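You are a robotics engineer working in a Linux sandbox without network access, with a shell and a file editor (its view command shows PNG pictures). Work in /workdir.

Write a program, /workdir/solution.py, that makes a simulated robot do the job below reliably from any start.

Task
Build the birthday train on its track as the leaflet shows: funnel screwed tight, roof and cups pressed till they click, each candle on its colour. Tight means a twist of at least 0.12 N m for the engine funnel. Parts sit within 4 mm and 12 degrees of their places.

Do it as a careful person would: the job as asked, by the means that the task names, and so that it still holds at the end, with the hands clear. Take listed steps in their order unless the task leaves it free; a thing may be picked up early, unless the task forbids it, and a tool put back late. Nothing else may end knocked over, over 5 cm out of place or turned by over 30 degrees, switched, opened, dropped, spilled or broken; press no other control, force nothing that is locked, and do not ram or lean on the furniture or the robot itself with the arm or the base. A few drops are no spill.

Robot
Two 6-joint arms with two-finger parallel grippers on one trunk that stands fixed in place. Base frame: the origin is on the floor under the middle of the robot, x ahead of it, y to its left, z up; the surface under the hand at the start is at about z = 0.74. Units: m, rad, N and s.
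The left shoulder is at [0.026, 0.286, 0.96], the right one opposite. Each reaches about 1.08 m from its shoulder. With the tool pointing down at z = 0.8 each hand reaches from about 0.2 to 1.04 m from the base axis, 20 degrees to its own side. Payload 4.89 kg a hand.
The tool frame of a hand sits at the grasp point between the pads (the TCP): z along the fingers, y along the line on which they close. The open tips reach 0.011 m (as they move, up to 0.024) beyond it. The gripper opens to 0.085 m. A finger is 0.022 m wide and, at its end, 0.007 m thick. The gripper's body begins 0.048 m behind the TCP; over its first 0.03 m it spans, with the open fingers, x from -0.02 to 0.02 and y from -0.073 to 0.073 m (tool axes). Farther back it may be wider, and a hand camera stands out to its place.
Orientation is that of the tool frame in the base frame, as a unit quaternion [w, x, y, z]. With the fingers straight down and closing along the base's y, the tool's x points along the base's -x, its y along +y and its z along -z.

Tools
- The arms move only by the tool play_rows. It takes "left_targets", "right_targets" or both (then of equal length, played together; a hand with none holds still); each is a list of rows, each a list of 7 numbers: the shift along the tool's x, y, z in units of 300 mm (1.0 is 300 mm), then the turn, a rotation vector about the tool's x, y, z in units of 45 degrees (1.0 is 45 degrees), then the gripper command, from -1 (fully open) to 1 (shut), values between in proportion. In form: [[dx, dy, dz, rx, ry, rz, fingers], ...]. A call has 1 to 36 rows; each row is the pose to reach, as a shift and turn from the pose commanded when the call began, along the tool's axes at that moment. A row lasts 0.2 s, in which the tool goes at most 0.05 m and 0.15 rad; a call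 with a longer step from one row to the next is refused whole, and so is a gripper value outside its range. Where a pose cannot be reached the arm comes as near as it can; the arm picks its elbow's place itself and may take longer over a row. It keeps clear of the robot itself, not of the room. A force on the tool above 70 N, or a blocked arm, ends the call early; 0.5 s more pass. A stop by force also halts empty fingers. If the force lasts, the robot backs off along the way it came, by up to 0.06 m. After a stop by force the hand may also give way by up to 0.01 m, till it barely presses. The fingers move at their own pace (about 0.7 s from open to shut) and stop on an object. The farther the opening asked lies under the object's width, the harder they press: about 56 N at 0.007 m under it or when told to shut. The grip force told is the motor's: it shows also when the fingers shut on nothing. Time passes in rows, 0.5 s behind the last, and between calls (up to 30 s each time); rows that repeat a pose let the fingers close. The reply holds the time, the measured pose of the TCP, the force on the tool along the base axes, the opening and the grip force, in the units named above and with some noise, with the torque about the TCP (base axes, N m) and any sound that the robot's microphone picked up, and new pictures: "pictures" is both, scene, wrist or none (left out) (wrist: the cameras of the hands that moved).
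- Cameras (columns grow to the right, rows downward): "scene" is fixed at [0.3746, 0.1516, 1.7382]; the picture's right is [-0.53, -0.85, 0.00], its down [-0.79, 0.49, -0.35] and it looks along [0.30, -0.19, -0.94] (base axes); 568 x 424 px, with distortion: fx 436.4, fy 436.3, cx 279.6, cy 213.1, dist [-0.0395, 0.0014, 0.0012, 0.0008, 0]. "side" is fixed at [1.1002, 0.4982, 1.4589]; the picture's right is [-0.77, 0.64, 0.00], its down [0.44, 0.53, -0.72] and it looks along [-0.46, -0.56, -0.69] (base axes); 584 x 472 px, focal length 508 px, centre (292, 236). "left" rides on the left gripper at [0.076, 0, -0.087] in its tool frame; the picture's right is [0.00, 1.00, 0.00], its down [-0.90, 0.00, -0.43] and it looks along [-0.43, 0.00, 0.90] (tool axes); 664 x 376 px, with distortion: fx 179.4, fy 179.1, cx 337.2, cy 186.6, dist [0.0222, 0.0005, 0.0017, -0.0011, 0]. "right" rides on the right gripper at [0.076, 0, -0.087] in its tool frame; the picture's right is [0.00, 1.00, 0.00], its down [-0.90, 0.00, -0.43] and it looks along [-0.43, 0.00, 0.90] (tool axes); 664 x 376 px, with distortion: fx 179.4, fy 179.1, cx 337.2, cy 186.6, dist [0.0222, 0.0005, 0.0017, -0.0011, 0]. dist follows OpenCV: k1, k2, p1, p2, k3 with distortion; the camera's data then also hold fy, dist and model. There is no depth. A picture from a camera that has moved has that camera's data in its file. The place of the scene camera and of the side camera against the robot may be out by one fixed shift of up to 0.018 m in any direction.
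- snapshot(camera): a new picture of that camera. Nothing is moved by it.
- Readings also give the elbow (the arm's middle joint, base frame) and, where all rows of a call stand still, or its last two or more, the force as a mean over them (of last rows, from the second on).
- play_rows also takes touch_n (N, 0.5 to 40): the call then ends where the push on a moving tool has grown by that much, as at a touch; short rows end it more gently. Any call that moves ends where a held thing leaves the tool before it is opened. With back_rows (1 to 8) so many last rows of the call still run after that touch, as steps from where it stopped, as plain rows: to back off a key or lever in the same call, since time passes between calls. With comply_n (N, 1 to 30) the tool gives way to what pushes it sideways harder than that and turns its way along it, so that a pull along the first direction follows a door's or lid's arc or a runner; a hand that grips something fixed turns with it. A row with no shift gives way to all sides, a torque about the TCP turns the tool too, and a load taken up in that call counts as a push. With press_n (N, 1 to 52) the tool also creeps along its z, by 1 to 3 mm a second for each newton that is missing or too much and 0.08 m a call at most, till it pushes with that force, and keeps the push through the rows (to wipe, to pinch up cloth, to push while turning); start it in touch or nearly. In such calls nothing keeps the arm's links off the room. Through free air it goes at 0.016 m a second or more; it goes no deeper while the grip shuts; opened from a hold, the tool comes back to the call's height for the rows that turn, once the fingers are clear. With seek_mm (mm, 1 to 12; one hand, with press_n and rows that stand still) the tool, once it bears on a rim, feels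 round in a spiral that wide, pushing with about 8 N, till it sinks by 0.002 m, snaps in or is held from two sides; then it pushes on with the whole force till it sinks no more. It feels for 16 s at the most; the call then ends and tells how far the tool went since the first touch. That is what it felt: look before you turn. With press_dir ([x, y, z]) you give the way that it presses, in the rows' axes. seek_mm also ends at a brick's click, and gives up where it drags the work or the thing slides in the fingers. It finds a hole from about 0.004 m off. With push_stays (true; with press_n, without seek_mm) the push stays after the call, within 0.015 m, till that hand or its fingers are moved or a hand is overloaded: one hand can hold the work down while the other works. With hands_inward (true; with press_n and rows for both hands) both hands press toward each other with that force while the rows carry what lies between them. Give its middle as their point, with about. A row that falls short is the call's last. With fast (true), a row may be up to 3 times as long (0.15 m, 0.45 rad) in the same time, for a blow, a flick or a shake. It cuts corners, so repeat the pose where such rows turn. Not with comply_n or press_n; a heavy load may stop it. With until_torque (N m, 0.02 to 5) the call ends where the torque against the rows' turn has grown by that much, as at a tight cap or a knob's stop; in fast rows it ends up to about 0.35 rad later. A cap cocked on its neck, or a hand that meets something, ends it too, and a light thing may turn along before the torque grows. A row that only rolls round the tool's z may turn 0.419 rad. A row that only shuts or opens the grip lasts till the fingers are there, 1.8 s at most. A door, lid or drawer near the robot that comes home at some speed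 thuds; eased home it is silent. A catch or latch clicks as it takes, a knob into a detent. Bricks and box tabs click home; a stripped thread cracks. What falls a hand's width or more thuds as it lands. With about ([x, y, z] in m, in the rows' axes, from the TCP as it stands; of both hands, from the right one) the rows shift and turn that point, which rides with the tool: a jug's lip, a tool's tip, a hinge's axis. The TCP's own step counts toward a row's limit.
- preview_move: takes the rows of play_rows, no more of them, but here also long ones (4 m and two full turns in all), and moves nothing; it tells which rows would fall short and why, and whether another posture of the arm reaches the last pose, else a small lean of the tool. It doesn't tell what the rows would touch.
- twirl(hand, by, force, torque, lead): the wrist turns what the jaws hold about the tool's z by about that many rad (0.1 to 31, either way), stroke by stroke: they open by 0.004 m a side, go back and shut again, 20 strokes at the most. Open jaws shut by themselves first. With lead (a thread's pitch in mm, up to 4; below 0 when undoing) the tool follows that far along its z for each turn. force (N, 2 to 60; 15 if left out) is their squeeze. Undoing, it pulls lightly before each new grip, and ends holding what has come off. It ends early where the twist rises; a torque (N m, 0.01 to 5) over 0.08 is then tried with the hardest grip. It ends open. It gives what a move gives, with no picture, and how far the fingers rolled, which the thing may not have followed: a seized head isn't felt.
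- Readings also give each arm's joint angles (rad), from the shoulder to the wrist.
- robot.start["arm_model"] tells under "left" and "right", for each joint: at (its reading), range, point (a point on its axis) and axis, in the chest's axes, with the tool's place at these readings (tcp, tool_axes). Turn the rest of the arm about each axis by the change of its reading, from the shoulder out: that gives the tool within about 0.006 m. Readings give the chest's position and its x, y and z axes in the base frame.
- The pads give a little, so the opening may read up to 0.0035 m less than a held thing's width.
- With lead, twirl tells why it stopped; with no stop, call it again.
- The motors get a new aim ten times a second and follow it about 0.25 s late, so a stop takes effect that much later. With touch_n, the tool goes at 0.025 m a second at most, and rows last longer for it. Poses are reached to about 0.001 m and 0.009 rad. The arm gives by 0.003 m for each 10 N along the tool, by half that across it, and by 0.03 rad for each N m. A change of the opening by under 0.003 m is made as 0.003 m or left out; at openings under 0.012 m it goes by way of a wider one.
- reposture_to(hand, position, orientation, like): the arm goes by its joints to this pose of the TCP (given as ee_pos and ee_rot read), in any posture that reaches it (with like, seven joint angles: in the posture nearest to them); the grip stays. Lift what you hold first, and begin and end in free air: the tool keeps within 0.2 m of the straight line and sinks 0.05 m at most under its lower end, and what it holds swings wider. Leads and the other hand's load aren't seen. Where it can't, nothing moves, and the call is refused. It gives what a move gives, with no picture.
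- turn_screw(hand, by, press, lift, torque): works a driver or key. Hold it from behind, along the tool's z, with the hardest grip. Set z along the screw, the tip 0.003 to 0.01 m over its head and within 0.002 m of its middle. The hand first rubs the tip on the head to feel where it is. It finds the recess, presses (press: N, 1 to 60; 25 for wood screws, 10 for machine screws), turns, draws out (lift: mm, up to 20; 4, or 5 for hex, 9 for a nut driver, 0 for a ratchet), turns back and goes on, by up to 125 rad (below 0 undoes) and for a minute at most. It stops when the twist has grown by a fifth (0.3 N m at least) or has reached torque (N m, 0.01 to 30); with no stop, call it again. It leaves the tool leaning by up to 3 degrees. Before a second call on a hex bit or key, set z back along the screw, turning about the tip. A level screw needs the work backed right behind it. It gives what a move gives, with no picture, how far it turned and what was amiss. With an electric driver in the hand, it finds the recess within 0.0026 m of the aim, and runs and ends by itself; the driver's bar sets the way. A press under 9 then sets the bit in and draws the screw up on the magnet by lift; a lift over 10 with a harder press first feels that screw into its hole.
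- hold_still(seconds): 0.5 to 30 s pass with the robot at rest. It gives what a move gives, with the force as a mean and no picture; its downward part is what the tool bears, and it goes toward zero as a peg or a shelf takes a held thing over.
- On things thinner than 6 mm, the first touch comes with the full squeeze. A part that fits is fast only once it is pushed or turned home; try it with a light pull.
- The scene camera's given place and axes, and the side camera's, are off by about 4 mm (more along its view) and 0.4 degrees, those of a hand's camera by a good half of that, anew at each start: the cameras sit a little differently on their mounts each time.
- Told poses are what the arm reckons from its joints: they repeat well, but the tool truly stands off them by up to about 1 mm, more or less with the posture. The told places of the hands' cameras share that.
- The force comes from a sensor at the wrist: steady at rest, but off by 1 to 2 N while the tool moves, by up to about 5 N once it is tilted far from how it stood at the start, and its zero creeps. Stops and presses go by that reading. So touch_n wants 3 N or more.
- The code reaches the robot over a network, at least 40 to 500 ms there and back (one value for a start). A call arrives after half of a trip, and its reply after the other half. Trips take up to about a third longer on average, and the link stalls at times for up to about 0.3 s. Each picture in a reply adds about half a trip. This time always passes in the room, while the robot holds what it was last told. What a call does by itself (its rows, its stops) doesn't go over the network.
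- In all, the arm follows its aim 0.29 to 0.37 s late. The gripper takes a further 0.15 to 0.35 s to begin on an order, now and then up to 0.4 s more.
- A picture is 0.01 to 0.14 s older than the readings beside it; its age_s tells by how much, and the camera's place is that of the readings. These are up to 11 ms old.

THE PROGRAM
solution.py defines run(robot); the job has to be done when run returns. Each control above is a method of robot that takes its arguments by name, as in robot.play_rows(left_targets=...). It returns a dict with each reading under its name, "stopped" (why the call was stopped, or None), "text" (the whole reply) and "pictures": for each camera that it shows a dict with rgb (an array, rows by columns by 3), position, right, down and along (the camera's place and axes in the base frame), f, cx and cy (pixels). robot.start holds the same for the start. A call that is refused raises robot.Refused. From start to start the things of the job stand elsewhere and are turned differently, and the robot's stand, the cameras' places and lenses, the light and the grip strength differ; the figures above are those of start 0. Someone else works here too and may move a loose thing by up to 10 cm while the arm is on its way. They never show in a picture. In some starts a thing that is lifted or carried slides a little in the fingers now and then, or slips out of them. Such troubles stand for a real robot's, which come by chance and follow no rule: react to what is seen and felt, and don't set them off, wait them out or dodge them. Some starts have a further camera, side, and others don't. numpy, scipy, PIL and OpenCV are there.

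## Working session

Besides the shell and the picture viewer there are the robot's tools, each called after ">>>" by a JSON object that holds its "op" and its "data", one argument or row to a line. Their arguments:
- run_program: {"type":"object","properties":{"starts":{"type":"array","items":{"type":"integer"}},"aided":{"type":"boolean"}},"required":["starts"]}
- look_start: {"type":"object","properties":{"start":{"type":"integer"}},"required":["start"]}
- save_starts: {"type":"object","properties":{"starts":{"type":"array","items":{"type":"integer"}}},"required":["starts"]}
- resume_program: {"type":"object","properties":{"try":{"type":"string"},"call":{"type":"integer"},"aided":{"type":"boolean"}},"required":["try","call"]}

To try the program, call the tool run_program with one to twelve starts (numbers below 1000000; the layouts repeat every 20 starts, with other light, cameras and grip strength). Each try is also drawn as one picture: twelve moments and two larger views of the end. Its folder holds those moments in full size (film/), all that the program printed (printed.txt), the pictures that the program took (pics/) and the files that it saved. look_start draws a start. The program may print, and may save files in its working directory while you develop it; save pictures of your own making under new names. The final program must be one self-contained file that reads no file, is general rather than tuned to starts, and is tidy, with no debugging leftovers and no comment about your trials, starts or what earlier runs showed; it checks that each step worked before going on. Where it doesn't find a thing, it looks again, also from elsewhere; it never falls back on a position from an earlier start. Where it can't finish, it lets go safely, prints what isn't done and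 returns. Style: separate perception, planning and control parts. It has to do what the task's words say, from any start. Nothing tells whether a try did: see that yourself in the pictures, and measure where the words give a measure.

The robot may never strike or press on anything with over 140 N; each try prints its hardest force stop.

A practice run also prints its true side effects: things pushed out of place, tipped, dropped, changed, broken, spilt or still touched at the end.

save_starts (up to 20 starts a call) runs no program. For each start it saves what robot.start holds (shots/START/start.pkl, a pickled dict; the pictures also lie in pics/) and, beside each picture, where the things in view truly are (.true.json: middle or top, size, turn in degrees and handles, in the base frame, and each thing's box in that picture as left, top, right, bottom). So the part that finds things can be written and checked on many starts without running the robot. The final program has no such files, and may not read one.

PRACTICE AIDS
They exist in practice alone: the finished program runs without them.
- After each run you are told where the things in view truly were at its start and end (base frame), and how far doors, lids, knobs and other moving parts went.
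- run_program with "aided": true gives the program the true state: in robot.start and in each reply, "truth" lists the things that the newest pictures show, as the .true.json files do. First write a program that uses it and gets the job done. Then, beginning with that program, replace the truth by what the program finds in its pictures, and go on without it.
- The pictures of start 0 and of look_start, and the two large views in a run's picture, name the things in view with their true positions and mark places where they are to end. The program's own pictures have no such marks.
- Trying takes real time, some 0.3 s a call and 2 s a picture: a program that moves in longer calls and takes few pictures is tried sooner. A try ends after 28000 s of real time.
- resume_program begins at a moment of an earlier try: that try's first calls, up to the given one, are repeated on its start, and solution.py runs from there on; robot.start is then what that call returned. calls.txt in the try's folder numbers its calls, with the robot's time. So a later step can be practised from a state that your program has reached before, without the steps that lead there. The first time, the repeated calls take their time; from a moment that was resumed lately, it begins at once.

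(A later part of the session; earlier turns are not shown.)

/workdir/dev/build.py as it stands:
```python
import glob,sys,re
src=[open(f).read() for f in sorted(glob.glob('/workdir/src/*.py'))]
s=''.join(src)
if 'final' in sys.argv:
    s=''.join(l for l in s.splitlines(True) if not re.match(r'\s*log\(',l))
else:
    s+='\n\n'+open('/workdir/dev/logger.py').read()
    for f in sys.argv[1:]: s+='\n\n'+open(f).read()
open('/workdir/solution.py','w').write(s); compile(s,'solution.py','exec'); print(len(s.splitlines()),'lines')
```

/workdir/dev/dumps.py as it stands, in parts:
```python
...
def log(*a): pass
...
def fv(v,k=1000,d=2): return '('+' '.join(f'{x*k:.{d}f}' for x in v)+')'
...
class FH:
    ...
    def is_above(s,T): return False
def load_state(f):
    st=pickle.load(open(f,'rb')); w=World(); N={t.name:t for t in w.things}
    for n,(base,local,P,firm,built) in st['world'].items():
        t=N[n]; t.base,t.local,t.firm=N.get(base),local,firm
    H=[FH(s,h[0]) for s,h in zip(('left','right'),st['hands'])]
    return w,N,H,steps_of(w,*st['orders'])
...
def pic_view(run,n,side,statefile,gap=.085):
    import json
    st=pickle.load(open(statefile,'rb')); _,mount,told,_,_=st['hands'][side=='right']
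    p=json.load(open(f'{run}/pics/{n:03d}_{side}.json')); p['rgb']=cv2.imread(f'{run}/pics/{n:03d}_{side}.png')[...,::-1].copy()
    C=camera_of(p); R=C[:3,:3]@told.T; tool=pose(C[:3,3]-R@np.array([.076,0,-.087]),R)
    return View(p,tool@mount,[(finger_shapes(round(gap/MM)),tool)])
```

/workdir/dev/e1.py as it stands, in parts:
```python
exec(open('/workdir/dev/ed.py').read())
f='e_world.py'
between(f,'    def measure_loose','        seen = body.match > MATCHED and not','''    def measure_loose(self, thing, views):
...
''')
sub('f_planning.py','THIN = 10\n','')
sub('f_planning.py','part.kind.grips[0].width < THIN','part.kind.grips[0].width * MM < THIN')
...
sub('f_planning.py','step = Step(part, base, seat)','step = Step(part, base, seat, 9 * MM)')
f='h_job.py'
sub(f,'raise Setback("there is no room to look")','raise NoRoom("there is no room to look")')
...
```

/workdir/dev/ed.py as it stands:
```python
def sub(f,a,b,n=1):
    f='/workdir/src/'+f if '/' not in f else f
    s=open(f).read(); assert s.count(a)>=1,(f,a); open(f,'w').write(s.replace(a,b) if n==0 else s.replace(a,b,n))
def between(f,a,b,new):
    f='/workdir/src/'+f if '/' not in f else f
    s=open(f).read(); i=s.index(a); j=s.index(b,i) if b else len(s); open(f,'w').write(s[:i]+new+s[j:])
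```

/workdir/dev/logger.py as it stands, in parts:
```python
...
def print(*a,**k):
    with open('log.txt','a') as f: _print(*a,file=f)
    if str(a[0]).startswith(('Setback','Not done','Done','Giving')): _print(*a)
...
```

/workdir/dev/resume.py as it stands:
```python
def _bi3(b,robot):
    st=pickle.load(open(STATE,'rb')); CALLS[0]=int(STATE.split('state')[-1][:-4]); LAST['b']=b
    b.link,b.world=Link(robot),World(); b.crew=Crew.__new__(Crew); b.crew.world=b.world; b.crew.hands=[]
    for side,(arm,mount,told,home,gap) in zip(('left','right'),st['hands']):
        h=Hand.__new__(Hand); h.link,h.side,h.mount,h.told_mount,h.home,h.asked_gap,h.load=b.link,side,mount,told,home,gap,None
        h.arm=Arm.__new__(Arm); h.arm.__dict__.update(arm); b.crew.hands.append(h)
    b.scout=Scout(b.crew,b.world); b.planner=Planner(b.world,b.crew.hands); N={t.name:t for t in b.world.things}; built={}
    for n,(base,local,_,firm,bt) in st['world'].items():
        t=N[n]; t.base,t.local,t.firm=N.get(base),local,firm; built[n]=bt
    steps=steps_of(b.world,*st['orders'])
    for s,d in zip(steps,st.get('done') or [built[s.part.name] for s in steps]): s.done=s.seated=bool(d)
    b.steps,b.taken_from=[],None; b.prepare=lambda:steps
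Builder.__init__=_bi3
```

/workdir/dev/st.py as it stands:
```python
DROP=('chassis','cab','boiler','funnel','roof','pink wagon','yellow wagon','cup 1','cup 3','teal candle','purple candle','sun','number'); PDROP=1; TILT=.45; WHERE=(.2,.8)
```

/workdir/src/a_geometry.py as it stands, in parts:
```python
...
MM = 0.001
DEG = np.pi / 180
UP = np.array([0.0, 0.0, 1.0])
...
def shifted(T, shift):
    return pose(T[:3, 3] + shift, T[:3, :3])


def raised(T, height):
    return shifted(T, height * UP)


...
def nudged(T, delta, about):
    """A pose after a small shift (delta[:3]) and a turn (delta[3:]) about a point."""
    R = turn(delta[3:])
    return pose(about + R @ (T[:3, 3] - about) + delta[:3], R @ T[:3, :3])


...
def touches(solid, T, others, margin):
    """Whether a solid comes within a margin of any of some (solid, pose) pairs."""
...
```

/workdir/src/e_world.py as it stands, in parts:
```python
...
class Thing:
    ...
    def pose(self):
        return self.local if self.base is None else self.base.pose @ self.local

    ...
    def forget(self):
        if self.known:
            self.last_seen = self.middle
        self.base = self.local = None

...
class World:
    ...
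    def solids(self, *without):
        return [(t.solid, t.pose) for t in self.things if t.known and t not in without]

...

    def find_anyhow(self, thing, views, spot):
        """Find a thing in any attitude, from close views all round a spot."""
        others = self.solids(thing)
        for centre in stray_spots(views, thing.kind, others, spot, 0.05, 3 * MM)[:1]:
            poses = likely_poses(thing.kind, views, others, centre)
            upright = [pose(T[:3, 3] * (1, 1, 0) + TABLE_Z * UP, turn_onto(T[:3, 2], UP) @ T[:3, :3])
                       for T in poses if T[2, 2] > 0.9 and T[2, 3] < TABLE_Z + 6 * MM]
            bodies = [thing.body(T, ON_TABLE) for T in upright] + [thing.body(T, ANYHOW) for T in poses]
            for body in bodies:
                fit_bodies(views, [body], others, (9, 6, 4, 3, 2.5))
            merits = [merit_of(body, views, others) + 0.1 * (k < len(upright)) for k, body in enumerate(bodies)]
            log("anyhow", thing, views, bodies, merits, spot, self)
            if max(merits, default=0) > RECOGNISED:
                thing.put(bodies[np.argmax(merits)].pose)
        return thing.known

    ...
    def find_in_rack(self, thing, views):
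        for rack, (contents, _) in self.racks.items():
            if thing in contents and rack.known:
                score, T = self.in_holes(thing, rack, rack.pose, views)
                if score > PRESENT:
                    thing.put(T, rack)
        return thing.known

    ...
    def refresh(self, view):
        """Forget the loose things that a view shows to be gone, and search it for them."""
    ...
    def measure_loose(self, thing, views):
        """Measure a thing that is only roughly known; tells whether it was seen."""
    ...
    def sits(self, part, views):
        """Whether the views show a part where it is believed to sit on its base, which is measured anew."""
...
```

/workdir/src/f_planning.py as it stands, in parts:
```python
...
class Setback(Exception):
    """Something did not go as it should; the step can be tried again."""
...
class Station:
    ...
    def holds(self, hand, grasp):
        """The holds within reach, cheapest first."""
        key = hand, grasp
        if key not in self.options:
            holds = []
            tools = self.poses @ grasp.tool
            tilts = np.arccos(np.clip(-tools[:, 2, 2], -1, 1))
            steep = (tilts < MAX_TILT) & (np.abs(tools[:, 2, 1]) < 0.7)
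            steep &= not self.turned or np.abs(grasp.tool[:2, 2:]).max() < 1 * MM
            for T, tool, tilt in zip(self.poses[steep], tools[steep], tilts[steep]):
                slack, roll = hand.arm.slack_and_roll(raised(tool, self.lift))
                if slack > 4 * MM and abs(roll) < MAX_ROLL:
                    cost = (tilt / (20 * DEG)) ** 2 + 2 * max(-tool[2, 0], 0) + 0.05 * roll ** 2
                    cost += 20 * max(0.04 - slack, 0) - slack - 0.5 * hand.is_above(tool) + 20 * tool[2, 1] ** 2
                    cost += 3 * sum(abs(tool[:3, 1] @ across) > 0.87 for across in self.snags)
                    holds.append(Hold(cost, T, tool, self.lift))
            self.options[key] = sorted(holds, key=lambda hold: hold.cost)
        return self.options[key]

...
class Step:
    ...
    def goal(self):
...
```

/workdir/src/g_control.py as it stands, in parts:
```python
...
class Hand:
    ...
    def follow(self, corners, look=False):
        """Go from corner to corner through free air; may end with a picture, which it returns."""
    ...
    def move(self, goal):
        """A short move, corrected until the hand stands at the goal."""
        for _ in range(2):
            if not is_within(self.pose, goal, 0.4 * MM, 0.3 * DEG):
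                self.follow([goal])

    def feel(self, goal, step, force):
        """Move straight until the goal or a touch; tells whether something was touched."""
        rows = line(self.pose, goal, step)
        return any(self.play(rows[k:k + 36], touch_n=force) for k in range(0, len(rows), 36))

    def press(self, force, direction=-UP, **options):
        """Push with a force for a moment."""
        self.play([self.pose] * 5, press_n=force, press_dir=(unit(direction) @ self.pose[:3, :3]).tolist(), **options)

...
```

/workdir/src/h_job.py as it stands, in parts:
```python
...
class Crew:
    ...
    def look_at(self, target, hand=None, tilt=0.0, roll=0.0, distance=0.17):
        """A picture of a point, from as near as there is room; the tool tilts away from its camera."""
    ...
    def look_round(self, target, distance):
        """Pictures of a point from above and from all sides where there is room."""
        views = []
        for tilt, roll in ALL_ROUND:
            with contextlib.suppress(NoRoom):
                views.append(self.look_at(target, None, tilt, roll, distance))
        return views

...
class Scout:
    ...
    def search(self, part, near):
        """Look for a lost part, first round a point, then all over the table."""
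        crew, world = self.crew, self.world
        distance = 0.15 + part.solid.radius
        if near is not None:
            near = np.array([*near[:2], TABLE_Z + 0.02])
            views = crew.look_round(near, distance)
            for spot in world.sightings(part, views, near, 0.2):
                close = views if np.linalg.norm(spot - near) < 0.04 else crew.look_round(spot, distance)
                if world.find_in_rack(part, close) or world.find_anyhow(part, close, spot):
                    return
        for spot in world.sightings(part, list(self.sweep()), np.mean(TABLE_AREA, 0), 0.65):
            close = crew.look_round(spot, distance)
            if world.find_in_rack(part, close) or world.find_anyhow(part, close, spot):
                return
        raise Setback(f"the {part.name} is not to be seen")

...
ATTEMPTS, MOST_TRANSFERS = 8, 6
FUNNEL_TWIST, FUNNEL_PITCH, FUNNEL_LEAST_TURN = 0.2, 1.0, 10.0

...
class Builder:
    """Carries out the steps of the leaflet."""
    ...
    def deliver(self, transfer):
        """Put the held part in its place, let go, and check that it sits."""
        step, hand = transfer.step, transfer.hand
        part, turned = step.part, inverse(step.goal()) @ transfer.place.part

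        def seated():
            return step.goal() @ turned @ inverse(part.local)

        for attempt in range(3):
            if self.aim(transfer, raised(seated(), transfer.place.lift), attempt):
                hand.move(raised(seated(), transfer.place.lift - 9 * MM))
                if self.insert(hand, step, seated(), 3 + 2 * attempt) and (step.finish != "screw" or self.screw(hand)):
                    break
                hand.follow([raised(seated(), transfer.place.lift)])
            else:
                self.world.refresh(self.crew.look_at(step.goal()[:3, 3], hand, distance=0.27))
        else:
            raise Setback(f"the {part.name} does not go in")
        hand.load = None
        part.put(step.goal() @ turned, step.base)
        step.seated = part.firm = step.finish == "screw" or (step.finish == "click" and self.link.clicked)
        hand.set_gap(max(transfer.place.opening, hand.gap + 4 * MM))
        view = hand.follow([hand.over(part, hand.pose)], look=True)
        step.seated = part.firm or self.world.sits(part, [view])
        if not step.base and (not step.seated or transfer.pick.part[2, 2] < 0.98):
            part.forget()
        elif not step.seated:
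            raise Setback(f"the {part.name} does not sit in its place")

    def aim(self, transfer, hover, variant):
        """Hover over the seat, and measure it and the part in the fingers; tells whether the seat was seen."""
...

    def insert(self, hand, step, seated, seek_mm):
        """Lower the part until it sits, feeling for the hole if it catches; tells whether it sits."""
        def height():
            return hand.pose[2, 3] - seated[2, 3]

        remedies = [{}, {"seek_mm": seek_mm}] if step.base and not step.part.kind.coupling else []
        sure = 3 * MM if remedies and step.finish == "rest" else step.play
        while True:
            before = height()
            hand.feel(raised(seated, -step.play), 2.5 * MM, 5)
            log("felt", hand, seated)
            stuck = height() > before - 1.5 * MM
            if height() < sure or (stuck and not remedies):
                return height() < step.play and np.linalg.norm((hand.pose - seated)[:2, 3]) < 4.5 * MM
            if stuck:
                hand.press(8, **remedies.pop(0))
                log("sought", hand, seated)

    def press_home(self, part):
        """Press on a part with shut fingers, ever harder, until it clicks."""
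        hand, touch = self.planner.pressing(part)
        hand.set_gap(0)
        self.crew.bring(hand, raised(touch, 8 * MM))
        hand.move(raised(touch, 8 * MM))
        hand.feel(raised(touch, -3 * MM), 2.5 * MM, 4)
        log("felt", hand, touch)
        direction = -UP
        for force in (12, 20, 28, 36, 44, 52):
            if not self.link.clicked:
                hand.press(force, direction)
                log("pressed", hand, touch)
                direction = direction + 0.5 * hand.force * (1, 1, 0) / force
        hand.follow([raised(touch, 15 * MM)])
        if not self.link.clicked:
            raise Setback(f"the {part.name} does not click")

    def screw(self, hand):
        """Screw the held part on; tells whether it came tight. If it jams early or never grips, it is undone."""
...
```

```bash
cd /workdir; python - <<'E'
exec(open('dev/ed.py').read())
between('h_job.py','''            if self.aim(transfer, raised(seated(), transfer.place.lift), attempt):''','''        else:
            raise Setback(f"the {part.name} does not go in")''','''            if not self.aim(transfer, raised(seated(), transfer.place.lift), attempt):
                self.world.refresh(self.crew.look_at(step.goal()[:3, 3], hand, distance=0.27))
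            elif self.insert(transfer, seated(), attempt):
                break
''')
between('h_job.py','''    def insert(self, hand, step, seated, seek_mm):''','''    def press_home(''','''    def insert(self, transfer, seated, attempt):
        """Put the held part into its seat, or else lift it again; tells whether it sits.

        A tall figure would swing in the fingers if it were dragged round a rim, so it hops from spot to spot.
        """
        step, hand, lift = transfer.step, transfer.hand, transfer.place.lift
        spots, remedies = [seated], []
        if step.base and step.part in self.world.figures.values():
            across, others = seated[:3, 1], self.world.solids(step.part)
            spots = [shifted(seated, hop * MM * np.cross(across, UP) + (0, MM, -MM)[attempt] * across) for hop in HOPS]
            spots, remedies = [T for T in spots if not touches(hand.shape, T, others, 0)], [{}]
        elif step.base and not step.part.kind.coupling:
            remedies = [{}, {"seek_mm": 3 + 2 * attempt}]
        for spot in spots:
            hand.move(raised(spot, lift))
            if self.lower(hand, step, spot, list(remedies)) and (step.finish != "screw" or self.screw(hand)):
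                return True
            hand.follow([raised(hand.pose, spot[2, 3] + lift - hand.pose[2, 3])])
        return False

    def lower(self, hand, step, seated, remedies):
        """Lower the part until it sits, with one way of pressing after another if it catches; tells whether it sits."""
        def height():
            return hand.pose[2, 3] - seated[2, 3]

        sure = 3 * MM if remedies and step.finish == "rest" else step.play
        while True:
            before = height()
            hand.feel(raised(seated, -step.play), 2.5 * MM, 5)
            log("felt", hand, seated)
            stuck = height() > before - 1.5 * MM
            if height() < sure or (stuck and not remedies):
                return height() < step.play and np.linalg.norm((hand.pose - seated)[:2, 3]) < 4.5 * MM
            if stuck:
                hand.press(8, **remedies.pop(0))
                log("sought", hand, seated)

''')
sub('h_job.py','''FUNNEL_TWIST, FUNNEL_PITCH''','''HOPS = 0, 2.2, -2.2, 4.4, -4.4, 6.6, -6.6, 8.8, -8.8
FUNNEL_TWIST, FUNNEL_PITCH''')
sub('h_job.py','''if world.find_in_rack(part, close) or world.find_anyhow(part, close, spot):''','''if world.find_close(part, close, spot):''')
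sub('h_job.py','''            close = crew.look_round(spot, distance)
            if world.find_in_rack(part, close) or world.find_anyhow(part, close, spot):''','''            if world.find_close(part, crew.look_round(spot, distance), spot):''')
sub('e_world.py','''    def find_anyhow(self, thing, views, spot):
        """Find a thing in any attitude, from close views all round a spot."""
''','''    def find_close(self, thing, views, spot):
        """Find a thing in its rack, or else in any attitude, from close views all round a spot."""
        if self.find_in_rack(thing, views) and not self.measure_loose(thing, views):
            thing.forget()
        return thing.known or self.find_anyhow(thing, views, spot)

    def find_anyhow(self, thing, views, spot):
''')
E
grep -n "def touches" -A14 src/a_geometry.py; cat > dev/q8.py <<'E'
exec(open('/workdir/dev/dumps.py').read())
import time
run='/workdir/runs/022_start46'; sf=run+'/state314.pkl'
for ns in ((405,406,407,408,410),(412,413,414,415,416)):
    w,N,H,steps=load_state(sf)
    views=[pic_view(run,n,'left',sf) for n in ns]
    t=N['number']; t.forget()
    spot=np.array([.942,.183,.787])
    print(w.find_close(t,views,spot),t.base and t.base.name); 
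    if t.known: print(fv(t.pose[:3,3]),np.round(t.pose[:3,:3],2))
E
cat dev/lib2.py; OMP_NUM_THREADS=1 python dev/q8.py
```

```text
252:def touches(solid, T, others, margin):
253-    """Whether a solid comes within a margin of any of some (solid, pose) pairs."""
254-    back = inverse(T)
255-    for other, other_pose in others:
256-        relative = back @ other_pose
257-        middle = apply(relative, other.centre)
258-        if np.linalg.norm(middle - np.clip(middle, solid.low, solid.high)) > other.radius + margin:
259-            continue
260-        if (solid.is_near(apply(relative, other.outline), margin)
261-                or other.is_near(apply(inverse(relative), solid.outline), margin)):
262-            return True
263-    return False
import sys,glob,pickle,time; sys.path.insert(0,'/workdir/dev')
for f in sorted(glob.glob('/workdir/src/*.py')):
    exec(compile(open(f).read(),f,'exec'))
from geo import load,tile,ortho
from truth import truth
np.set_printoptions(suppress=True,linewidth=200,precision=4)
def camT(p):
    R=np.column_stack([p['right'],p['down'],p['along']]); u,_,vt=np.linalg.svd(R); return pose(p['position'],u@vt)
def oldview(f,hand):
    p=load(f); v=View(p,camT(p))
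    v.blockers=[(finger_shapes(round(p[h+'_gap']*1000),4 if h==hand else 3),pose(*p[h+'_pose'])) for h in('left','right')]
    v.name=f; return v
def overlay(view,placed,s=2,crop=None,name=''):
    pts=[]
    for i,(so,T) in enumerate(placed):
        e=visible_edges(view,so,T,placed[:i]+placed[i+1:],most=500)
        if len(e.points): pts.append(view.project(apply(T,e.points)))
    lo=np.zeros(2,int); hi=view.size
    if crop is not None:
        c=view.project(np.array(crop[0])); lo=np.clip(c-crop[1],0,np.maximum(view.size-2*crop[1],0)).astype(int); hi=lo+2*crop[1]
    im=np.clip(view.rgb[lo[1]:hi[1],lo[0]:hi[0],::-1]*150,0,255).astype(np.uint8)
    im=cv2.resize(im,None,fx=s,fy=s,interpolation=cv2.INTER_CUBIC)
    for P in pts:
        for u in ((P-lo+.5)*s-.5).round().astype(int):
            if 0<=u[0]<im.shape[1] and 0<=u[1]<im.shape[0]: im[u[1],u[0]]=(0,255,0)
    cv2.putText(im,name,(2,12),0,0.45,(0,0,255),1)
    return im
True None
(931.46 149.86 758.99) [[ 0.    1.    0.02]
 [-0.84 -0.01  0.54]
 [ 0.54 -0.02  0.84]]
True None
(931.05 149.59 759.15) [[ 0.01  1.    0.03]
 [-0.84 -0.01  0.54]
 [ 0.54 -0.03  0.84]]
```

```bash
cd /workdir; sed -i 's/if not touches(hand.shape, T, others, 0)\], \[{}\]/if not touches(hand.shape, T, others, -2 * MM)], [{}]/' src/h_job.py; echo "STATE='/workdir/runs/022_start46/state314.pkl'" > dev/st.py; python dev/build.py dev/st.py dev/resume.py
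```

```text
2368 lines
```

>>> {"op": "resume_program", "data": {
  "try": "022_start46",
  "call": 314
}}

```text
start 46: the program ran to its end; ended at 830 s after 50 calls; force stops 0; side effects: none; picture: runs/023_start46/film.png
truly, at the start (base frame, m): train track middle [0.896, -0.133, 0.759], turned -90.0 degrees; engine chassis middle [0.652, 0.238, 0.774], turned -137.0 degrees; engine boiler middle [0.888, 0.304, 0.758], turned -25.0 degrees; engine cab middle [0.845, 0.149, 0.76], turned 166.0 degrees; train wagon middle [0.528, -0.107, 0.754], turned 177.0 degrees; birthday candle middle [0.859, -0.434, 0.78], turned -90.0 degrees; train wagon middle [0.75, -0.203, 0.754], turned -58.0 degrees; birthday candle middle [0.775, -0.435, 0.78], turned -90.0 degrees; train wagon middle [0.775, -0.321, 0.754], turned -88.0 degrees; birthday candle middle [0.901, -0.434, 0.78], turned -90.0 degrees; train wagon middle [0.743, 0.006, 0.754], turned -122.0 degrees; birthday candle middle [0.817, -0.435, 0.78], turned -90.0 degrees; sun figure middle [0.933, 0.223, 0.791], turned -92.0 degrees; number figure middle [0.931, 0.158, 0.791], turned -92.0 degrees; engine funnel middle [1.028, 0.22, 0.754], turned -88.0 degrees; cab roof middle [0.614, 0.117, 0.747], turned -110.0 degrees
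truly, at the end (base frame, m): train track middle [0.896, -0.133, 0.759], turned -90.0 degrees; engine chassis middle [0.881, 0.03, 0.785], turned -89.0 degrees; engine boiler middle [0.881, 0.05, 0.791], turned -90.0 degrees; engine cab middle [0.881, -0.001, 0.793], turned 0.0 degrees; train wagon middle [0.881, -0.072, 0.765], turned -90.0 degrees; birthday candle middle [0.881, -0.073, 0.807], turned -60.0 degrees; train wagon middle [0.88, -0.152, 0.765], turned -91.0 degrees; birthday candle middle [0.879, -0.152, 0.807], turned -61.0 degrees; train wagon middle [0.879, -0.233, 0.765], turned -89.0 degrees; birthday candle middle [0.879, -0.233, 0.807], turned -80.0 degrees; train wagon middle [0.881, -0.313, 0.765], turned -90.0 degrees; birthday candle middle [0.881, -0.313, 0.807], turned -81.0 degrees; sun figure middle [0.935, -0.02, 0.797], turned -90.0 degrees; number figure middle [0.935, -0.205, 0.797], turned -89.0 degrees; engine funnel middle [0.881, 0.052, 0.817], turned 150.0 degrees; cab roof middle [0.881, -0.002, 0.821], turned 90.0 degrees
Done: the train is built
```

```bash
cd /workdir; cat runs/023_start46/log.txt | cut -c1-200
```

```text
  t 722.1 cpu 1 call 314
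-- number seen True m0.72 *m0.73(-0.06 0.74 0.05)(-0.01 0.00 -1.98) m0.49 (0.931 0.153 0.745)
  grip left y tilt 40 gap 8.0 F (-2.5 0.4 2.5) N 55.6 
  inhand *m0.54(-0.27 -0.05 -0.23)(-0.06 -0.07 -0.04) gap 8.0
  target True m0.75(0.60 0.08 0.08)(-0.03 0.04 -0.09)
  felt (0.17 0.25 13.09)(0.21 0.34 0.08) F (-2.7 0.6 2.1) M [0.17, -0.28, 0.24] gap 8.0 stopped in row 10 (left hand): touch
  felt (0.07 0.65 12.69)(0.16 0.29 0.19) F (-1.8 0.3 1.8) M [0.17, -0.19, 0.18] gap 8.0 stopped in row 3 (left hand): touch
  sought (0.07 1.15 12.79)(-0.02 0.26 0.11) F (-3.4 2.5 8.5) M [0.15, -0.14, 0.18] gap 8.0 
  felt (0.07 -0.15 -0.01)(-0.02 0.26 0.11) F (-2.0 0.8 2.2) M [0.17, -0.24, 0.21] gap 8.0 stopped in row 6 (left hand): touch
  placed number m0.91  (-1.72 -1.50 0.32)(-1.29 -0.78 -1.09) 
-- number seen True *m0.79(-0.26 0.77 -1.11)(-0.13 -0.06 -0.93) m0.77 m0.19 (0.935 -0.021 0.750)
  grip right x tilt 20 gap 48.0 F (0.4 0.5 1.6) N 46.5 
  inhand *m0.59(-0.08 -0.09 -0.19)(-0.33 0.13 0.13) m0.60(-0.03 -0.09 -0.31)(-0.34 0.12 0.12) m0.60(-0.01 -0.10 -0.31)(-0.37 0.70 0.16) gap 48.0
  target True m0.72(-0.60 -0.39 -0.08)(0.02 0.10 0.05)
  felt (0.00 -0.20 -0.83)(-0.35 -0.36 0.19) F (0.6 1.0 2.6) M [-0.11, 0.15, -0.03] gap 48.0 stopped in row 16 (right hand): touch
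  placed number m0.85  (0.46 -0.01 -1.13)(-0.30 -0.29 0.11) 
  t 782.4 cpu 7 call 345
-- sun seen True m0.87 *m0.88(1.58 -0.62 -0.22)(0.02 -0.07 0.44) (0.933 0.223 0.744)
  grip left x tilt 20 gap 49.2 F (0.7 -1.4 0.1) N 47.8 
  inhand *m0.78(-0.46 -0.05 -0.15)(-0.04 -0.19 0.05) m0.78(-0.40 -0.05 -0.28)(-0.03 -0.23 0.05) m0.79(-0.61 -0.05 -0.28)(-0.01 -1.05 0.04) gap 49.2
  target True m0.81(-0.46 2.15 0.53)(0.05 0.02 0.01)
  felt (0.43 -0.08 -0.78)(-0.12 -0.14 -0.15) F (0.7 -1.1 0.5) M [0.07, 0.05, 0.02] gap 49.2 stopped in row 16 (left hand): touch
  placed sun m0.86  (-0.01 0.39 -1.27)(1.27 -0.14 -0.11) 
  final chassis m0.59  (-0.34 0.77 -1.49)(0.38 -0.30 0.25) (61.8 1.0)
  final pink wagon m0.63  (-0.48 1.00 -0.67)(1.06 -0.04 -0.05) (163.5 1.3)
  final teal wagon m0.70  (-0.88 -0.25 0.11)(0.89 -1.01 -1.33) (243.4 -0.0)
  final yellow wagon m0.75  (-0.26 -0.58 0.12)(0.95 -0.32 1.24) (323.8 -0.3)
  final purple wagon m0.66  (-0.15 1.21 0.47)(0.51 0.16 -0.31) (403.8 1.3)
  final pink candle m0.71  (0.33 0.06 1.28)(0.44 0.41 -0.07) 
  final teal candle m0.71  (-0.71 -0.28 0.21)(0.54 0.58 -0.08) 
  final yellow candle m0.73  (0.29 -0.09 0.87)(-0.02 0.12 -1.27) 
  final purple candle m0.83  (0.72 -0.15 0.15)(0.09 0.25 -0.61) 
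  final number m0.50  (0.39 -0.46 -0.74)(0.12 -0.14 0.85) 
  final sun m0.89  (-2.05 -0.12 -0.90)(0.31 0.17 0.05) 
  t 820.3 cpu 18 call 363
Done: the train is built
```

```bash
cd /workdir; cat > dev/swing.py <<'E'
_ins=Builder.insert; _sw=iter(SWINGS)
def _ins2(s,tr,seated,attempt):
    if tr.step.part in s.world.figures.values():
        a=next(_sw,0)*DEG; print('SWING',a/DEG); seated=nudged(seated,np.r_[0,0,0,a*seated[:3,1]],seated[:3,3])
    return _ins(s,tr,seated,attempt)
Builder.insert=_ins2
E
echo "STATE='/workdir/runs/022_start46/state314.pkl'; SWINGS=[4,-3,5]" > dev/st.py; python dev/build.py dev/st.py dev/resume.py dev/swing.py
```

```text
2376 lines
```

>>> {"op": "resume_program", "data": {
  "try": "022_start46",
  "call": 314
}}

```text
start 46: the program ran to its end; ended at 1099 s after 187 calls; force stops 0; side effects: none; picture: runs/024_start46/film.png
truly, at the start (base frame, m): train track middle [0.896, -0.133, 0.759], turned -90.0 degrees; engine chassis middle [0.652, 0.238, 0.774], turned -137.0 degrees; engine boiler middle [0.888, 0.304, 0.758], turned -25.0 degrees; engine cab middle [0.845, 0.149, 0.76], turned 166.0 degrees; train wagon middle [0.528, -0.107, 0.754], turned 177.0 degrees; birthday candle middle [0.859, -0.434, 0.78], turned -90.0 degrees; train wagon middle [0.75, -0.203, 0.754], turned -58.0 degrees; birthday candle middle [0.775, -0.435, 0.78], turned -90.0 degrees; train wagon middle [0.775, -0.321, 0.754], turned -88.0 degrees; birthday candle middle [0.901, -0.434, 0.78], turned -90.0 degrees; train wagon middle [0.743, 0.006, 0.754], turned -122.0 degrees; birthday candle middle [0.817, -0.435, 0.78], turned -90.0 degrees; sun figure middle [0.933, 0.223, 0.791], turned -92.0 degrees; number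 figure middle [0.931, 0.158, 0.791], turned -92.0 degrees; engine funnel middle [1.028, 0.22, 0.754], turned -88.0 degrees; cab roof middle [0.614, 0.117, 0.747], turned -110.0 degrees
truly, at the end (base frame, m): train track middle [0.896, -0.133, 0.759], turned -90.0 degrees; engine chassis middle [0.88, 0.03, 0.785], turned -90.0 degrees; engine boiler middle [0.88, 0.05, 0.791], turned -91.0 degrees; engine cab middle [0.88, -0.002, 0.793], turned -1.0 degrees; train wagon middle [0.881, -0.073, 0.765], turned -90.0 degrees; birthday candle middle [0.881, -0.073, 0.807], turned -60.0 degrees; train wagon middle [0.88, -0.152, 0.765], turned -91.0 degrees; birthday candle middle [0.879, -0.152, 0.807], turned -61.0 degrees; train wagon middle [0.879, -0.233, 0.765], turned -89.0 degrees; birthday candle middle [0.879, -0.233, 0.807], turned -80.0 degrees; train wagon middle [0.881, -0.314, 0.765], turned -90.0 degrees; birthday candle middle [0.881, -0.313, 0.807], turned -81.0 degrees; sun figure middle [0.935, -0.02, 0.797], turned -89.0 degrees; number figure middle [0.933, -0.205, 0.797], turned -90.0 degrees; engine funnel middle [0.88, 0.052, 0.817], turned 149.0 degrees; cab roof middle [0.88, -0.002, 0.821], turned 90.0 degrees
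Setback: the sun does not sit in its place
Done: the train is built
```

```bash
cd /workdir; cat runs/024_start46/log.txt | cut -c1-130
```

```text
  t 722.1 cpu 1 call 314
-- number seen True *m0.69(-1.65 0.13 0.11)(-0.02 -0.02 -2.05) m0.69 m0.53 (0.930 0.153 0.745)
  grip left y tilt 40 gap 8.0 F (-2.2 0.0 2.5) N 55.8 
  inhand *m0.53(-0.21 0.01 -0.19)(0.00 -0.06 0.01) gap 8.0
  target True m0.69(0.20 -0.03 0.07)(-0.03 0.03 0.02)
SWING 4.0
  felt (0.49 -0.07 12.07)(-0.14 0.12 -0.29) F (-2.2 0.1 3.2) M [0.14, -0.25, 0.26] gap 8.0 stopped in row 11 (left hand): touch
  felt (0.39 0.03 12.07)(-0.14 0.12 -0.29) F (-2.5 0.3 3.1) M [0.11, -0.27, 0.27] gap 8.0 stopped in row 3 (left hand): touch
  sought (0.19 0.33 12.07)(-0.29 -0.06 0.13) F (-3.4 0.0 8.7) M [-0.07, -0.15, 0.22] gap 8.0 
  felt (0.19 0.33 12.07)(0.04 -0.09 0.06) F (-2.6 0.1 3.1) M [0.05, -0.24, 0.25] gap 8.0 stopped in row 3 (left hand): touch
  felt (-0.21 0.33 11.67)(-0.29 0.24 0.01) F (-2.9 0.5 3.2) M [0.18, -0.28, 0.28] gap 8.0 stopped in row 11 (left hand): touch
  felt (-0.21 0.43 11.67)(-0.14 0.24 0.01) F (-2.7 0.4 2.4) M [0.11, -0.26, 0.26] gap 8.0 stopped in row 3 (left hand): touch
  sought (-0.01 1.03 11.77)(-0.40 0.14 -0.04) F (-3.4 0.8 9.0) M [-0.08, -0.2, 0.24] gap 8.0 
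  felt (-0.01 0.73 11.87)(-0.11 0.00 -0.16) F (-2.1 -0.4 2.8) M [0.05, -0.22, 0.23] gap 8.0 stopped in row 4 (left hand): touch
  felt (-0.22 -0.17 12.07)(-0.14 0.03 -0.08) F (-2.0 0.3 3.4) M [0.12, -0.23, 0.21] gap 8.0 stopped in row 10 (left hand): touch
  felt (-0.32 0.03 12.07)(-0.14 0.03 -0.08) F (-2.1 0.0 2.9) M [0.15, -0.25, 0.24] gap 8.0 stopped in row 3 (left hand): touch
  sought (-0.32 0.33 11.97)(-0.32 0.00 -0.16) F (-3.0 0.7 7.5) M [0.06, -0.19, 0.22] gap 8.0 
  felt (-0.12 0.53 11.97)(-0.14 -0.18 -0.17) F (-2.4 -0.1 3.1) M [0.1, -0.25, 0.25] gap 8.0 stopped in row 3 (left hand): touch
  felt (0.10 0.63 11.77)(-0.14 -0.18 -0.17) F (-2.4 -0.4 3.3) M [0.17, -0.27, 0.27] gap 8.0 stopped in row 11 (left hand): touch
  felt (0.10 0.83 11.67)(-0.14 -0.18 -0.17) F (-2.5 -0.3 3.4) M [0.12, -0.28, 0.28] gap 8.0 stopped in row 3 (left hand): touch
  sought (0.10 0.83 11.67)(-0.14 -0.18 -0.17) F (-3.2 1.9 7.7) M [0.14, -0.19, 0.24] gap 8.0 
  felt (0.10 0.83 11.67)(-0.11 -0.15 -0.09) F (-2.5 -0.9 3.4) M [0.09, -0.25, 0.27] gap 8.0 stopped in row 3 (left hand): touch
  felt (-0.02 -0.07 12.17)(-0.14 0.03 -0.08) F (-2.4 0.0 3.1) M [0.17, -0.28, 0.28] gap 8.0 stopped in row 10 (left hand): touch
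  felt (-0.02 0.03 12.17)(-0.14 0.03 -0.08) F (-2.0 -0.6 3.2) M [0.16, -0.27, 0.26] gap 8.0 stopped in row 3 (left hand): touch
  sought (-0.02 0.33 12.07)(-0.29 -0.03 -0.23) F (-3.3 0.6 7.6) M [0.06, -0.22, 0.27] gap 8.0 
  felt (-0.12 0.23 12.17)(-0.14 -0.18 -0.17) F (-2.5 -0.6 3.0) M [0.11, -0.25, 0.26] gap 8.0 stopped in row 3 (left hand): touch
  felt (-0.09 0.43 -0.93)(-0.04 -0.22 -0.06) F (-1.9 0.0 3.1) M [0.12, -0.21, 0.21] gap 8.0 stopped in row 16 (left hand): touch
  placed number m0.93  (-1.60 -1.07 0.38)(-1.04 -0.14 -1.24) 
-- number seen True m0.81 *m0.81(0.57 -0.20 -1.37)(-0.10 -0.04 -0.26) m0.16 (0.935 -0.021 0.750)
  grip right x tilt 19 gap 48.0 F (0.4 0.8 1.4) N 46.2 
  inhand *m0.61(-0.18 -0.01 -0.20)(-0.03 0.16 0.03) m0.62(-0.12 -0.01 -0.33)(-0.02 0.18 0.03) m0.62(-0.11 -0.03 -0.38)(-0.11 1.12 
  target True m0.66(-0.33 -0.29 -0.01)(0.05 0.08 -0.03)
SWING -3.0
  felt (0.15 0.28 12.73)(0.18 -0.35 0.17) F (0.5 0.6 2.7) M [-0.08, 0.16, -0.02] gap 48.0 stopped in row 10 (right hand): touch
  felt (0.15 0.38 12.73)(0.21 -0.35 0.05) F (0.8 1.3 2.0) M [-0.12, 0.12, -0.06] gap 48.0 stopped in row 3 (right hand): touch
  sought (0.35 0.48 12.73)(-0.02 -0.10 0.01) F (-0.2 0.7 8.2) M [-0.13, 0.08, -0.03] gap 48.0 
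  felt (0.25 0.58 12.63)(-0.02 -0.23 0.01) F (0.3 0.5 2.7) M [-0.04, 0.13, -0.02] gap 48.0 stopped in row 3 (right hand): touch
  felt (0.35 0.38 12.73)(-0.02 0.35 0.01) F (0.9 0.6 2.3) M [-0.05, 0.16, -0.02] gap 48.0 stopped in row 10 (right hand): touch
  felt (0.25 0.38 12.63)(-0.02 0.35 0.01) F (0.6 0.5 2.1) M [-0.04, 0.12, -0.02] gap 48.0 stopped in row 3 (right hand): touch
  sought (0.05 0.38 12.63)(-0.02 0.13 0.01) F (-1.1 0.3 8.3) M [-0.06, 0.19, -0.03] gap 48.0 
  felt (0.05 0.38 12.63)(-0.02 0.01 0.01) F (1.0 0.5 2.0) M [-0.05, 0.17, -0.03] gap 48.0 stopped in row 4 (right hand): touch
  felt (-0.15 -0.13 -1.07)(-0.02 -0.10 0.01) F (0.6 0.7 2.6) M [-0.08, 0.09, -0.04] gap 48.0 stopped in row 15 (right hand): touch
  placed number m0.86  (0.57 -1.70 -1.76)(2.96 -0.15 -0.01) 
  t 848.6 cpu 7 call 390
-- sun seen True *m0.83(-0.82 -0.30 -0.00)(-0.00 -0.10 0.83) m0.83 (0.933 0.223 0.745)
  grip left x tilt 20 gap 49.2 F (0.2 -1.6 0.4) N 48.1 
  inhand *m0.77(-0.29 0.00 0.31)(-0.06 -0.31 0.09) m0.77(-0.33 -0.00 0.39)(-0.06 -0.30 0.08) m0.81(-1.57 -0.02 1.95)(-0.09 0.35 -0
  target True m0.77(-0.99 1.65 0.59)(0.02 0.10 0.13)
SWING 5.0
  felt (-6.21 2.71 13.68)(0.06 0.02 0.19) F (0.4 -1.1 0.2) M [0.1, 0.04, 0.0] gap 49.2 stopped in row 10 (left hand): touch
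  felt (-6.21 2.71 13.68)(0.06 0.02 0.19) F (-0.2 -0.7 0.8) M [0.05, 0.04, 0.0] gap 49.2 stopped in row 3 (left hand): touch
  sought (-6.51 2.71 13.68)(0.04 -0.20 0.31) F (0.3 -0.9 7.3) M [0.09, 0.06, 0.01] gap 49.2 
  felt (-7.01 3.41 13.68)(0.04 -0.09 0.31) F (1.0 -1.6 3.4) M [0.02, 0.11, -0.01] gap 49.2 stopped in row 3 (left hand): touch
  felt (-7.41 3.11 13.88)(0.04 0.02 0.31) F (0.3 -0.5 1.4) M [0.15, 0.05, 0.01] gap 49.2 stopped in row 10 (left hand): touch
  felt (-7.31 3.11 13.88)(0.04 0.02 0.31) F (0.5 -0.5 1.0) M [0.14, 0.04, 0.0] gap 49.2 stopped in row 4 (left hand): touch
  sought (-7.51 3.01 13.88)(0.06 -0.20 0.19) F (-0.1 -0.2 8.0) M [0.11, 0.16, -0.01] gap 49.2 
  felt (-7.91 3.01 13.88)(0.06 -0.20 0.19) F (1.7 -0.8 2.8) M [0.09, 0.07, 0.01] gap 49.2 stopped in row 3 (left hand): touch
  felt (-4.01 2.71 13.68)(0.04 0.02 0.31) F (0.6 -1.3 0.1) M [0.12, 0.08, 0.03] gap 49.2 stopped in row 10 (left hand): touch
  felt (-4.11 2.71 13.68)(0.04 -0.09 0.31) F (1.0 -1.5 1.2) M [0.16, 0.09, 0.03] gap 49.2 stopped in row 3 (left hand): touch
  sought (-4.31 2.71 13.68)(-0.06 -0.20 0.18) F (-0.3 -0.7 7.8) M [0.14, 0.11, 0.01] gap 49.2 
  felt (-4.31 2.71 13.68)(-0.03 -0.20 -0.05) F (1.9 -0.8 2.2) M [0.1, -0.04, -0.01] gap 49.2 stopped in row 3 (left hand): touch
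  felt (-7.61 3.91 13.68)(0.03 0.02 0.42) F (0.5 -1.0 0.9) M [0.07, 0.07, 0.0] gap 49.2 stopped in row 10 (left hand): touch
  felt (-7.61 3.91 13.68)(0.03 0.14 0.42) F (0.4 -1.2 0.4) M [0.1, 0.08, 0.01] gap 49.2 stopped in row 3 (left hand): touch
  sought (-8.31 4.01 13.78)(0.03 -0.09 0.42) F (0.4 -1.1 7.4) M [0.21, 0.1, 0.03] gap 49.2 
  felt (-8.31 4.01 13.78)(0.03 -0.20 0.42) F (2.4 -1.2 3.0) M [0.11, 0.07, 0.01] gap 49.2 stopped in row 3 (left hand): touch
  felt (-3.71 2.22 13.88)(-0.03 -0.43 -0.05) F (0.8 -1.1 0.0) M [0.12, 0.09, 0.02] gap 49.2 stopped in row 9 (left hand): touch
  felt (-3.81 2.12 13.88)(-0.04 -0.43 0.06) F (0.1 -1.1 0.6) M [0.1, 0.0, 0.01] gap 49.2 stopped in row 3 (left hand): touch
  sought (-3.91 2.02 13.88)(-0.03 -0.45 -0.05) F (-0.7 -0.5 8.0) M [0.15, 0.11, 0.01] gap 49.2 
  felt (-4.01 2.12 13.88)(-0.04 -0.43 0.06) F (0.7 -0.6 1.1) M [0.06, 0.0, -0.01] gap 49.2 stopped in row 3 (left hand): touch
  felt (-9.21 3.71 13.68)(-0.03 0.14 -0.05) F (0.3 -0.9 0.8) M [0.06, 0.1, -0.01] gap 49.2 stopped in row 10 (left hand): touch
  felt (-9.01 3.71 13.68)(-0.03 0.02 -0.05) F (0.6 -1.0 0.7) M [0.09, 0.1, 0.01] gap 49.2 stopped in row 3 (left hand): touch
  sought (-9.41 3.91 13.68)(-0.10 -0.32 0.52) F (0.3 -1.4 7.5) M [0.15, 0.01, 0.01] gap 49.2 
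  felt (-9.91 4.61 13.58)(-0.10 -0.43 0.52) F (1.0 -1.7 3.2) M [0.04, 0.01, -0.01] gap 49.2 stopped in row 3 (left hand): touch
  felt (-3.71 1.52 12.58)(-0.04 -0.09 0.06) F (-0.1 -0.9 0.2) M [0.1, 0.09, 0.01] gap 49.2 stopped in row 10 (left hand): touch
  felt (-3.61 1.52 12.68)(-0.04 -0.20 0.06) F (0.0 -1.1 0.0) M [0.1, 0.03, 0.02] gap 49.2 stopped in row 2 (left hand): touch
  sought (-3.91 1.32 12.38)(0.07 -0.09 0.08) F (-1.5 -0.7 7.9) M [0.17, 0.23, 0.02] gap 49.2 
  felt (-2.91 1.32 2.28)(-0.04 0.14 0.06) F (0.4 -1.1 0.3) M [0.05, 0.02, 0.01] gap 49.2 stopped in row 5 (left hand): touch
  placed sun m0.17 REFUTED (-1.48 -0.25 -0.20)(0.36 1.19 -1.45) 
Setback: the sun does not sit in its place
  SETBACK call 449 t 940.7 [('left', None, '(0.915 -0.015 0.885)', 0.0568, 0.05670000000000001), ('right', None, '(0.419 -0.518 1.
  placed sun m0.15 REFUTED (0.57 -1.15 -0.43)(1.87 1.82 3.01) 
    spot (0.963 -0.020 0.760) 0.543
    spot (0.964 -0.021 0.760) 0.505
  anyhow sun 5 1.75/0.89 up-0.45 0.86/0.30 up0.48 0.82/0.24 up0.51 0.78/0.23 up0.25 0.71/0.21 up-0.53 (0.961 -0.021 0.764) cpu 27
-- sun seen True m0.87 *m0.87(-0.06 0.01 0.64)(-0.59 0.13 -0.08) (0.920 -0.018 0.785)
  grip right x tilt 23 gap 20.0 F (0.8 0.4 1.9) N 43.0 STOPOVER
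  inhand *m0.84(-0.28 0.22 0.48)(-0.20 -0.42 0.19) gap 20.0
SWING 0.0
  felt (0.36 0.71 -3.84)(-0.02 -0.29 0.07) F (-0.2 0.5 1.9) M [0.05, 0.06, 0.01] gap 20.0 stopped in row 10 (right hand): touch
  placed sun m0.80  (-0.62 0.83 -2.04)(-2.83 3.03 0.06) 
    spot (0.583 -0.023 0.752) 0.695
    spot (0.584 -0.024 0.753) 0.668
  anyhow sun 5 1.68/0.80 up0.01 1.57/0.70 up0.02 1.32/0.51 up-0.06 0.56/0.32 up0.26 -0.02/0.19 up-0.17 (0.580 -0.019 0.744) cpu 43
-- sun seen True m0.85 *m0.86(-0.21 -0.94 -0.98)(-1.56 -0.81 0.77) (0.548 0.013 0.742)
  grip right x tilt 48 gap 49.2 F (1.3 1.2 0.2) N 52.6 
  inhand m0.38(0.19 0.19 0.32)(-0.19 -0.01 0.13) *m0.47(0.73 0.11 1.11)(-0.23 -0.08 0.23) m0.49(0.26 0.08 1.52)(-0.18 -1.36 0.13) 
  target True m0.72(-0.61 0.36 0.13)(0.05 -0.09 0.05)
SWING 0.0
  felt (0.22 0.41 12.01)(-0.17 -0.32 -0.26) F (1.0 0.8 2.6) M [-0.05, 0.19, -0.07] gap 49.2 stopped in row 11 (right hand): touch
  felt (0.02 0.51 12.01)(-0.17 -0.43 -0.26) F (0.8 0.5 2.3) M [-0.09, 0.15, -0.07] gap 49.2 stopped in row 3 (right hand): touch
  sought (0.22 0.21 12.01)(0.07 -0.58 0.07) F (0.5 0.5 7.5) M [-0.13, 0.19, -0.1] gap 49.2 
  felt (1.02 0.01 12.01)(0.18 -0.32 0.11) F (0.6 0.6 2.7) M [-0.06, 0.08, -0.07] gap 49.2 stopped in row 4 (right hand): touch
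  felt (0.32 -0.38 -1.69)(0.08 -0.18 0.07) F (0.6 0.9 2.6) M [-0.14, 0.11, -0.11] gap 49.2 stopped in row 16 (right hand): touch
  placed sun m0.50  (-0.07 1.10 -1.33)(0.56 0.23 0.75) 
  final chassis m0.63  (-0.83 0.25 -1.39)(0.21 -0.51 -0.33) (61.5 0.4)
  final pink wagon m0.63  (-0.36 1.06 -0.49)(0.90 -0.25 -0.10) (163.7 1.3)
  final teal wagon m0.71  (-0.68 -0.19 0.23)(1.00 -0.41 -1.01) (243.4 0.1)
  final yellow wagon m0.74  (-0.01 -0.59 0.30)(0.67 -0.92 1.12) (324.2 -0.4)
  final purple wagon m0.65  (-0.18 1.12 0.46)(0.39 0.13 -0.03) (403.8 1.2)
  final pink candle m0.70  (0.36 0.10 1.26)(0.23 0.42 -0.28) 
  final teal candle m0.82  (-0.62 -0.23 0.37)(0.51 0.51 0.30) 
  final yellow candle m0.74  (0.70 -0.19 0.47)(0.14 0.41 -1.16) 
  final purple candle m0.82  (0.67 -0.16 0.03)(0.14 0.58 -0.72) 
  final number m0.51  (0.25 -2.46 -0.58)(3.73 -0.40 0.49) 
  final sun m0.88  (-1.69 0.19 -0.93)(0.26 0.02 0.66) 
  t 1088.4 cpu 60 call 500
Done: the train is built
```

```bash
cd /workdir; python - <<'E'
import glob,re,numpy as np
R=[]
for f in sorted(glob.glob('runs/02[0-2]*/log.txt')+glob.glob('runs/019*/log.txt')):
    first=False
    for l in open(f):
        if l.startswith('-- '): part=l[3:].split(' seen')[0]
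        if l.startswith(('  target','  inhand')): first=True
        if l.startswith('  felt') and first:
            first=False; x,y,z=map(float,re.search(r'\((\S+) (\S+) (\S+?)\)',l).groups()); R.append((np.hypot(x,y),f.split('/')[1],part,x,y,z))
R.sort(reverse=True); print(len(R)); 
for r in R[:12]: print(r)
print(np.percentile([r[0] for r in R],[50,90,99]))
E
```

```text
704
(np.float64(1.6031219541881396), '021_start34', 'sun', -1.22, 1.04, 13.17)
(np.float64(1.11), '021_start34', 'pink wagon', 1.11, 0.0, 0.02)
(np.float64(1.0756393447619885), '021_start32', 'funnel', 1.03, 0.31, 3.0)
(np.float64(1.0606601717798214), '019_start24', 'boiler', -0.51, -0.93, -0.62)
(np.float64(1.044030650891055), '022_start48', 'cab', -0.98, -0.36, 0.11)
(np.float64(1.041393297462587), '021_start38', 'cup 4', 0.21, -1.02, 0.88)
(np.float64(1.0217631819555841), '022_start47', 'boiler', -1.02, -0.06, -0.71)
(np.float64(1.0), '021_start33', 'teal candle', 0.0, -1.0, 0.53)
(np.float64(0.9604686356149273), '022_start47', 'yellow candle', 0.93, 0.24, 0.87)
(np.float64(0.9525754563287886), '020_start10', 'funnel', -0.07, -0.95, 1.19)
(np.float64(0.9492101980067429), '021_start35', 'cup 1', 0.93, -0.19, 9.82)
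(np.float64(0.9398404119849284), '022_start42', 'cup 1', -0.88, 0.33, 8.62)
[0.3950946  0.71137175 0.99881406]
```

```bash
cd /workdir; python - <<'E'
exec(open('dev/ed.py').read())
sub('f_planning.py','''                    cost += 20 * max(0.04 - slack, 0) - slack - 0.5 * hand.is_above(tool) + 20 * tool[2, 1] ** 2
''','''                    cost += 20 * max(0.04 - slack, 0) + 400 * max(0.012 - slack, 0) - slack
                    cost += 20 * tool[2, 1] ** 2 - 0.5 * hand.is_above(tool)
''')
E
echo "DROP=('cup 1','cup 3','teal candle','purple candle','sun','number'); PDROP=.8; TILT=.3; WHERE=(.2,.8)" > dev/st.py; python dev/build.py dev/st.py dev/drops.py; grep -c "slipped" runs/0[12]*/log.txt | grep -v ":0" | head -30; grep -h "slipped" runs/0*/log.txt | sort | uniq -c
```

```text
2386 lines
runs/017_start17/log.txt:1
runs/019_start20/log.txt:1
runs/019_start22/log.txt:1
runs/019_start24/log.txt:1
runs/019_start28/log.txt:2
runs/021_start34/log.txt:1
runs/022_start41/log.txt:1
      1 Setback: the boiler slipped out of the fingers
      2 Setback: the chassis slipped out of the fingers
      1 Setback: the pink wagon slipped out of the fingers
      2 Setback: the teal wagon slipped out of the fingers
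      2 Setback: the yellow wagon slipped out of the fingers
```

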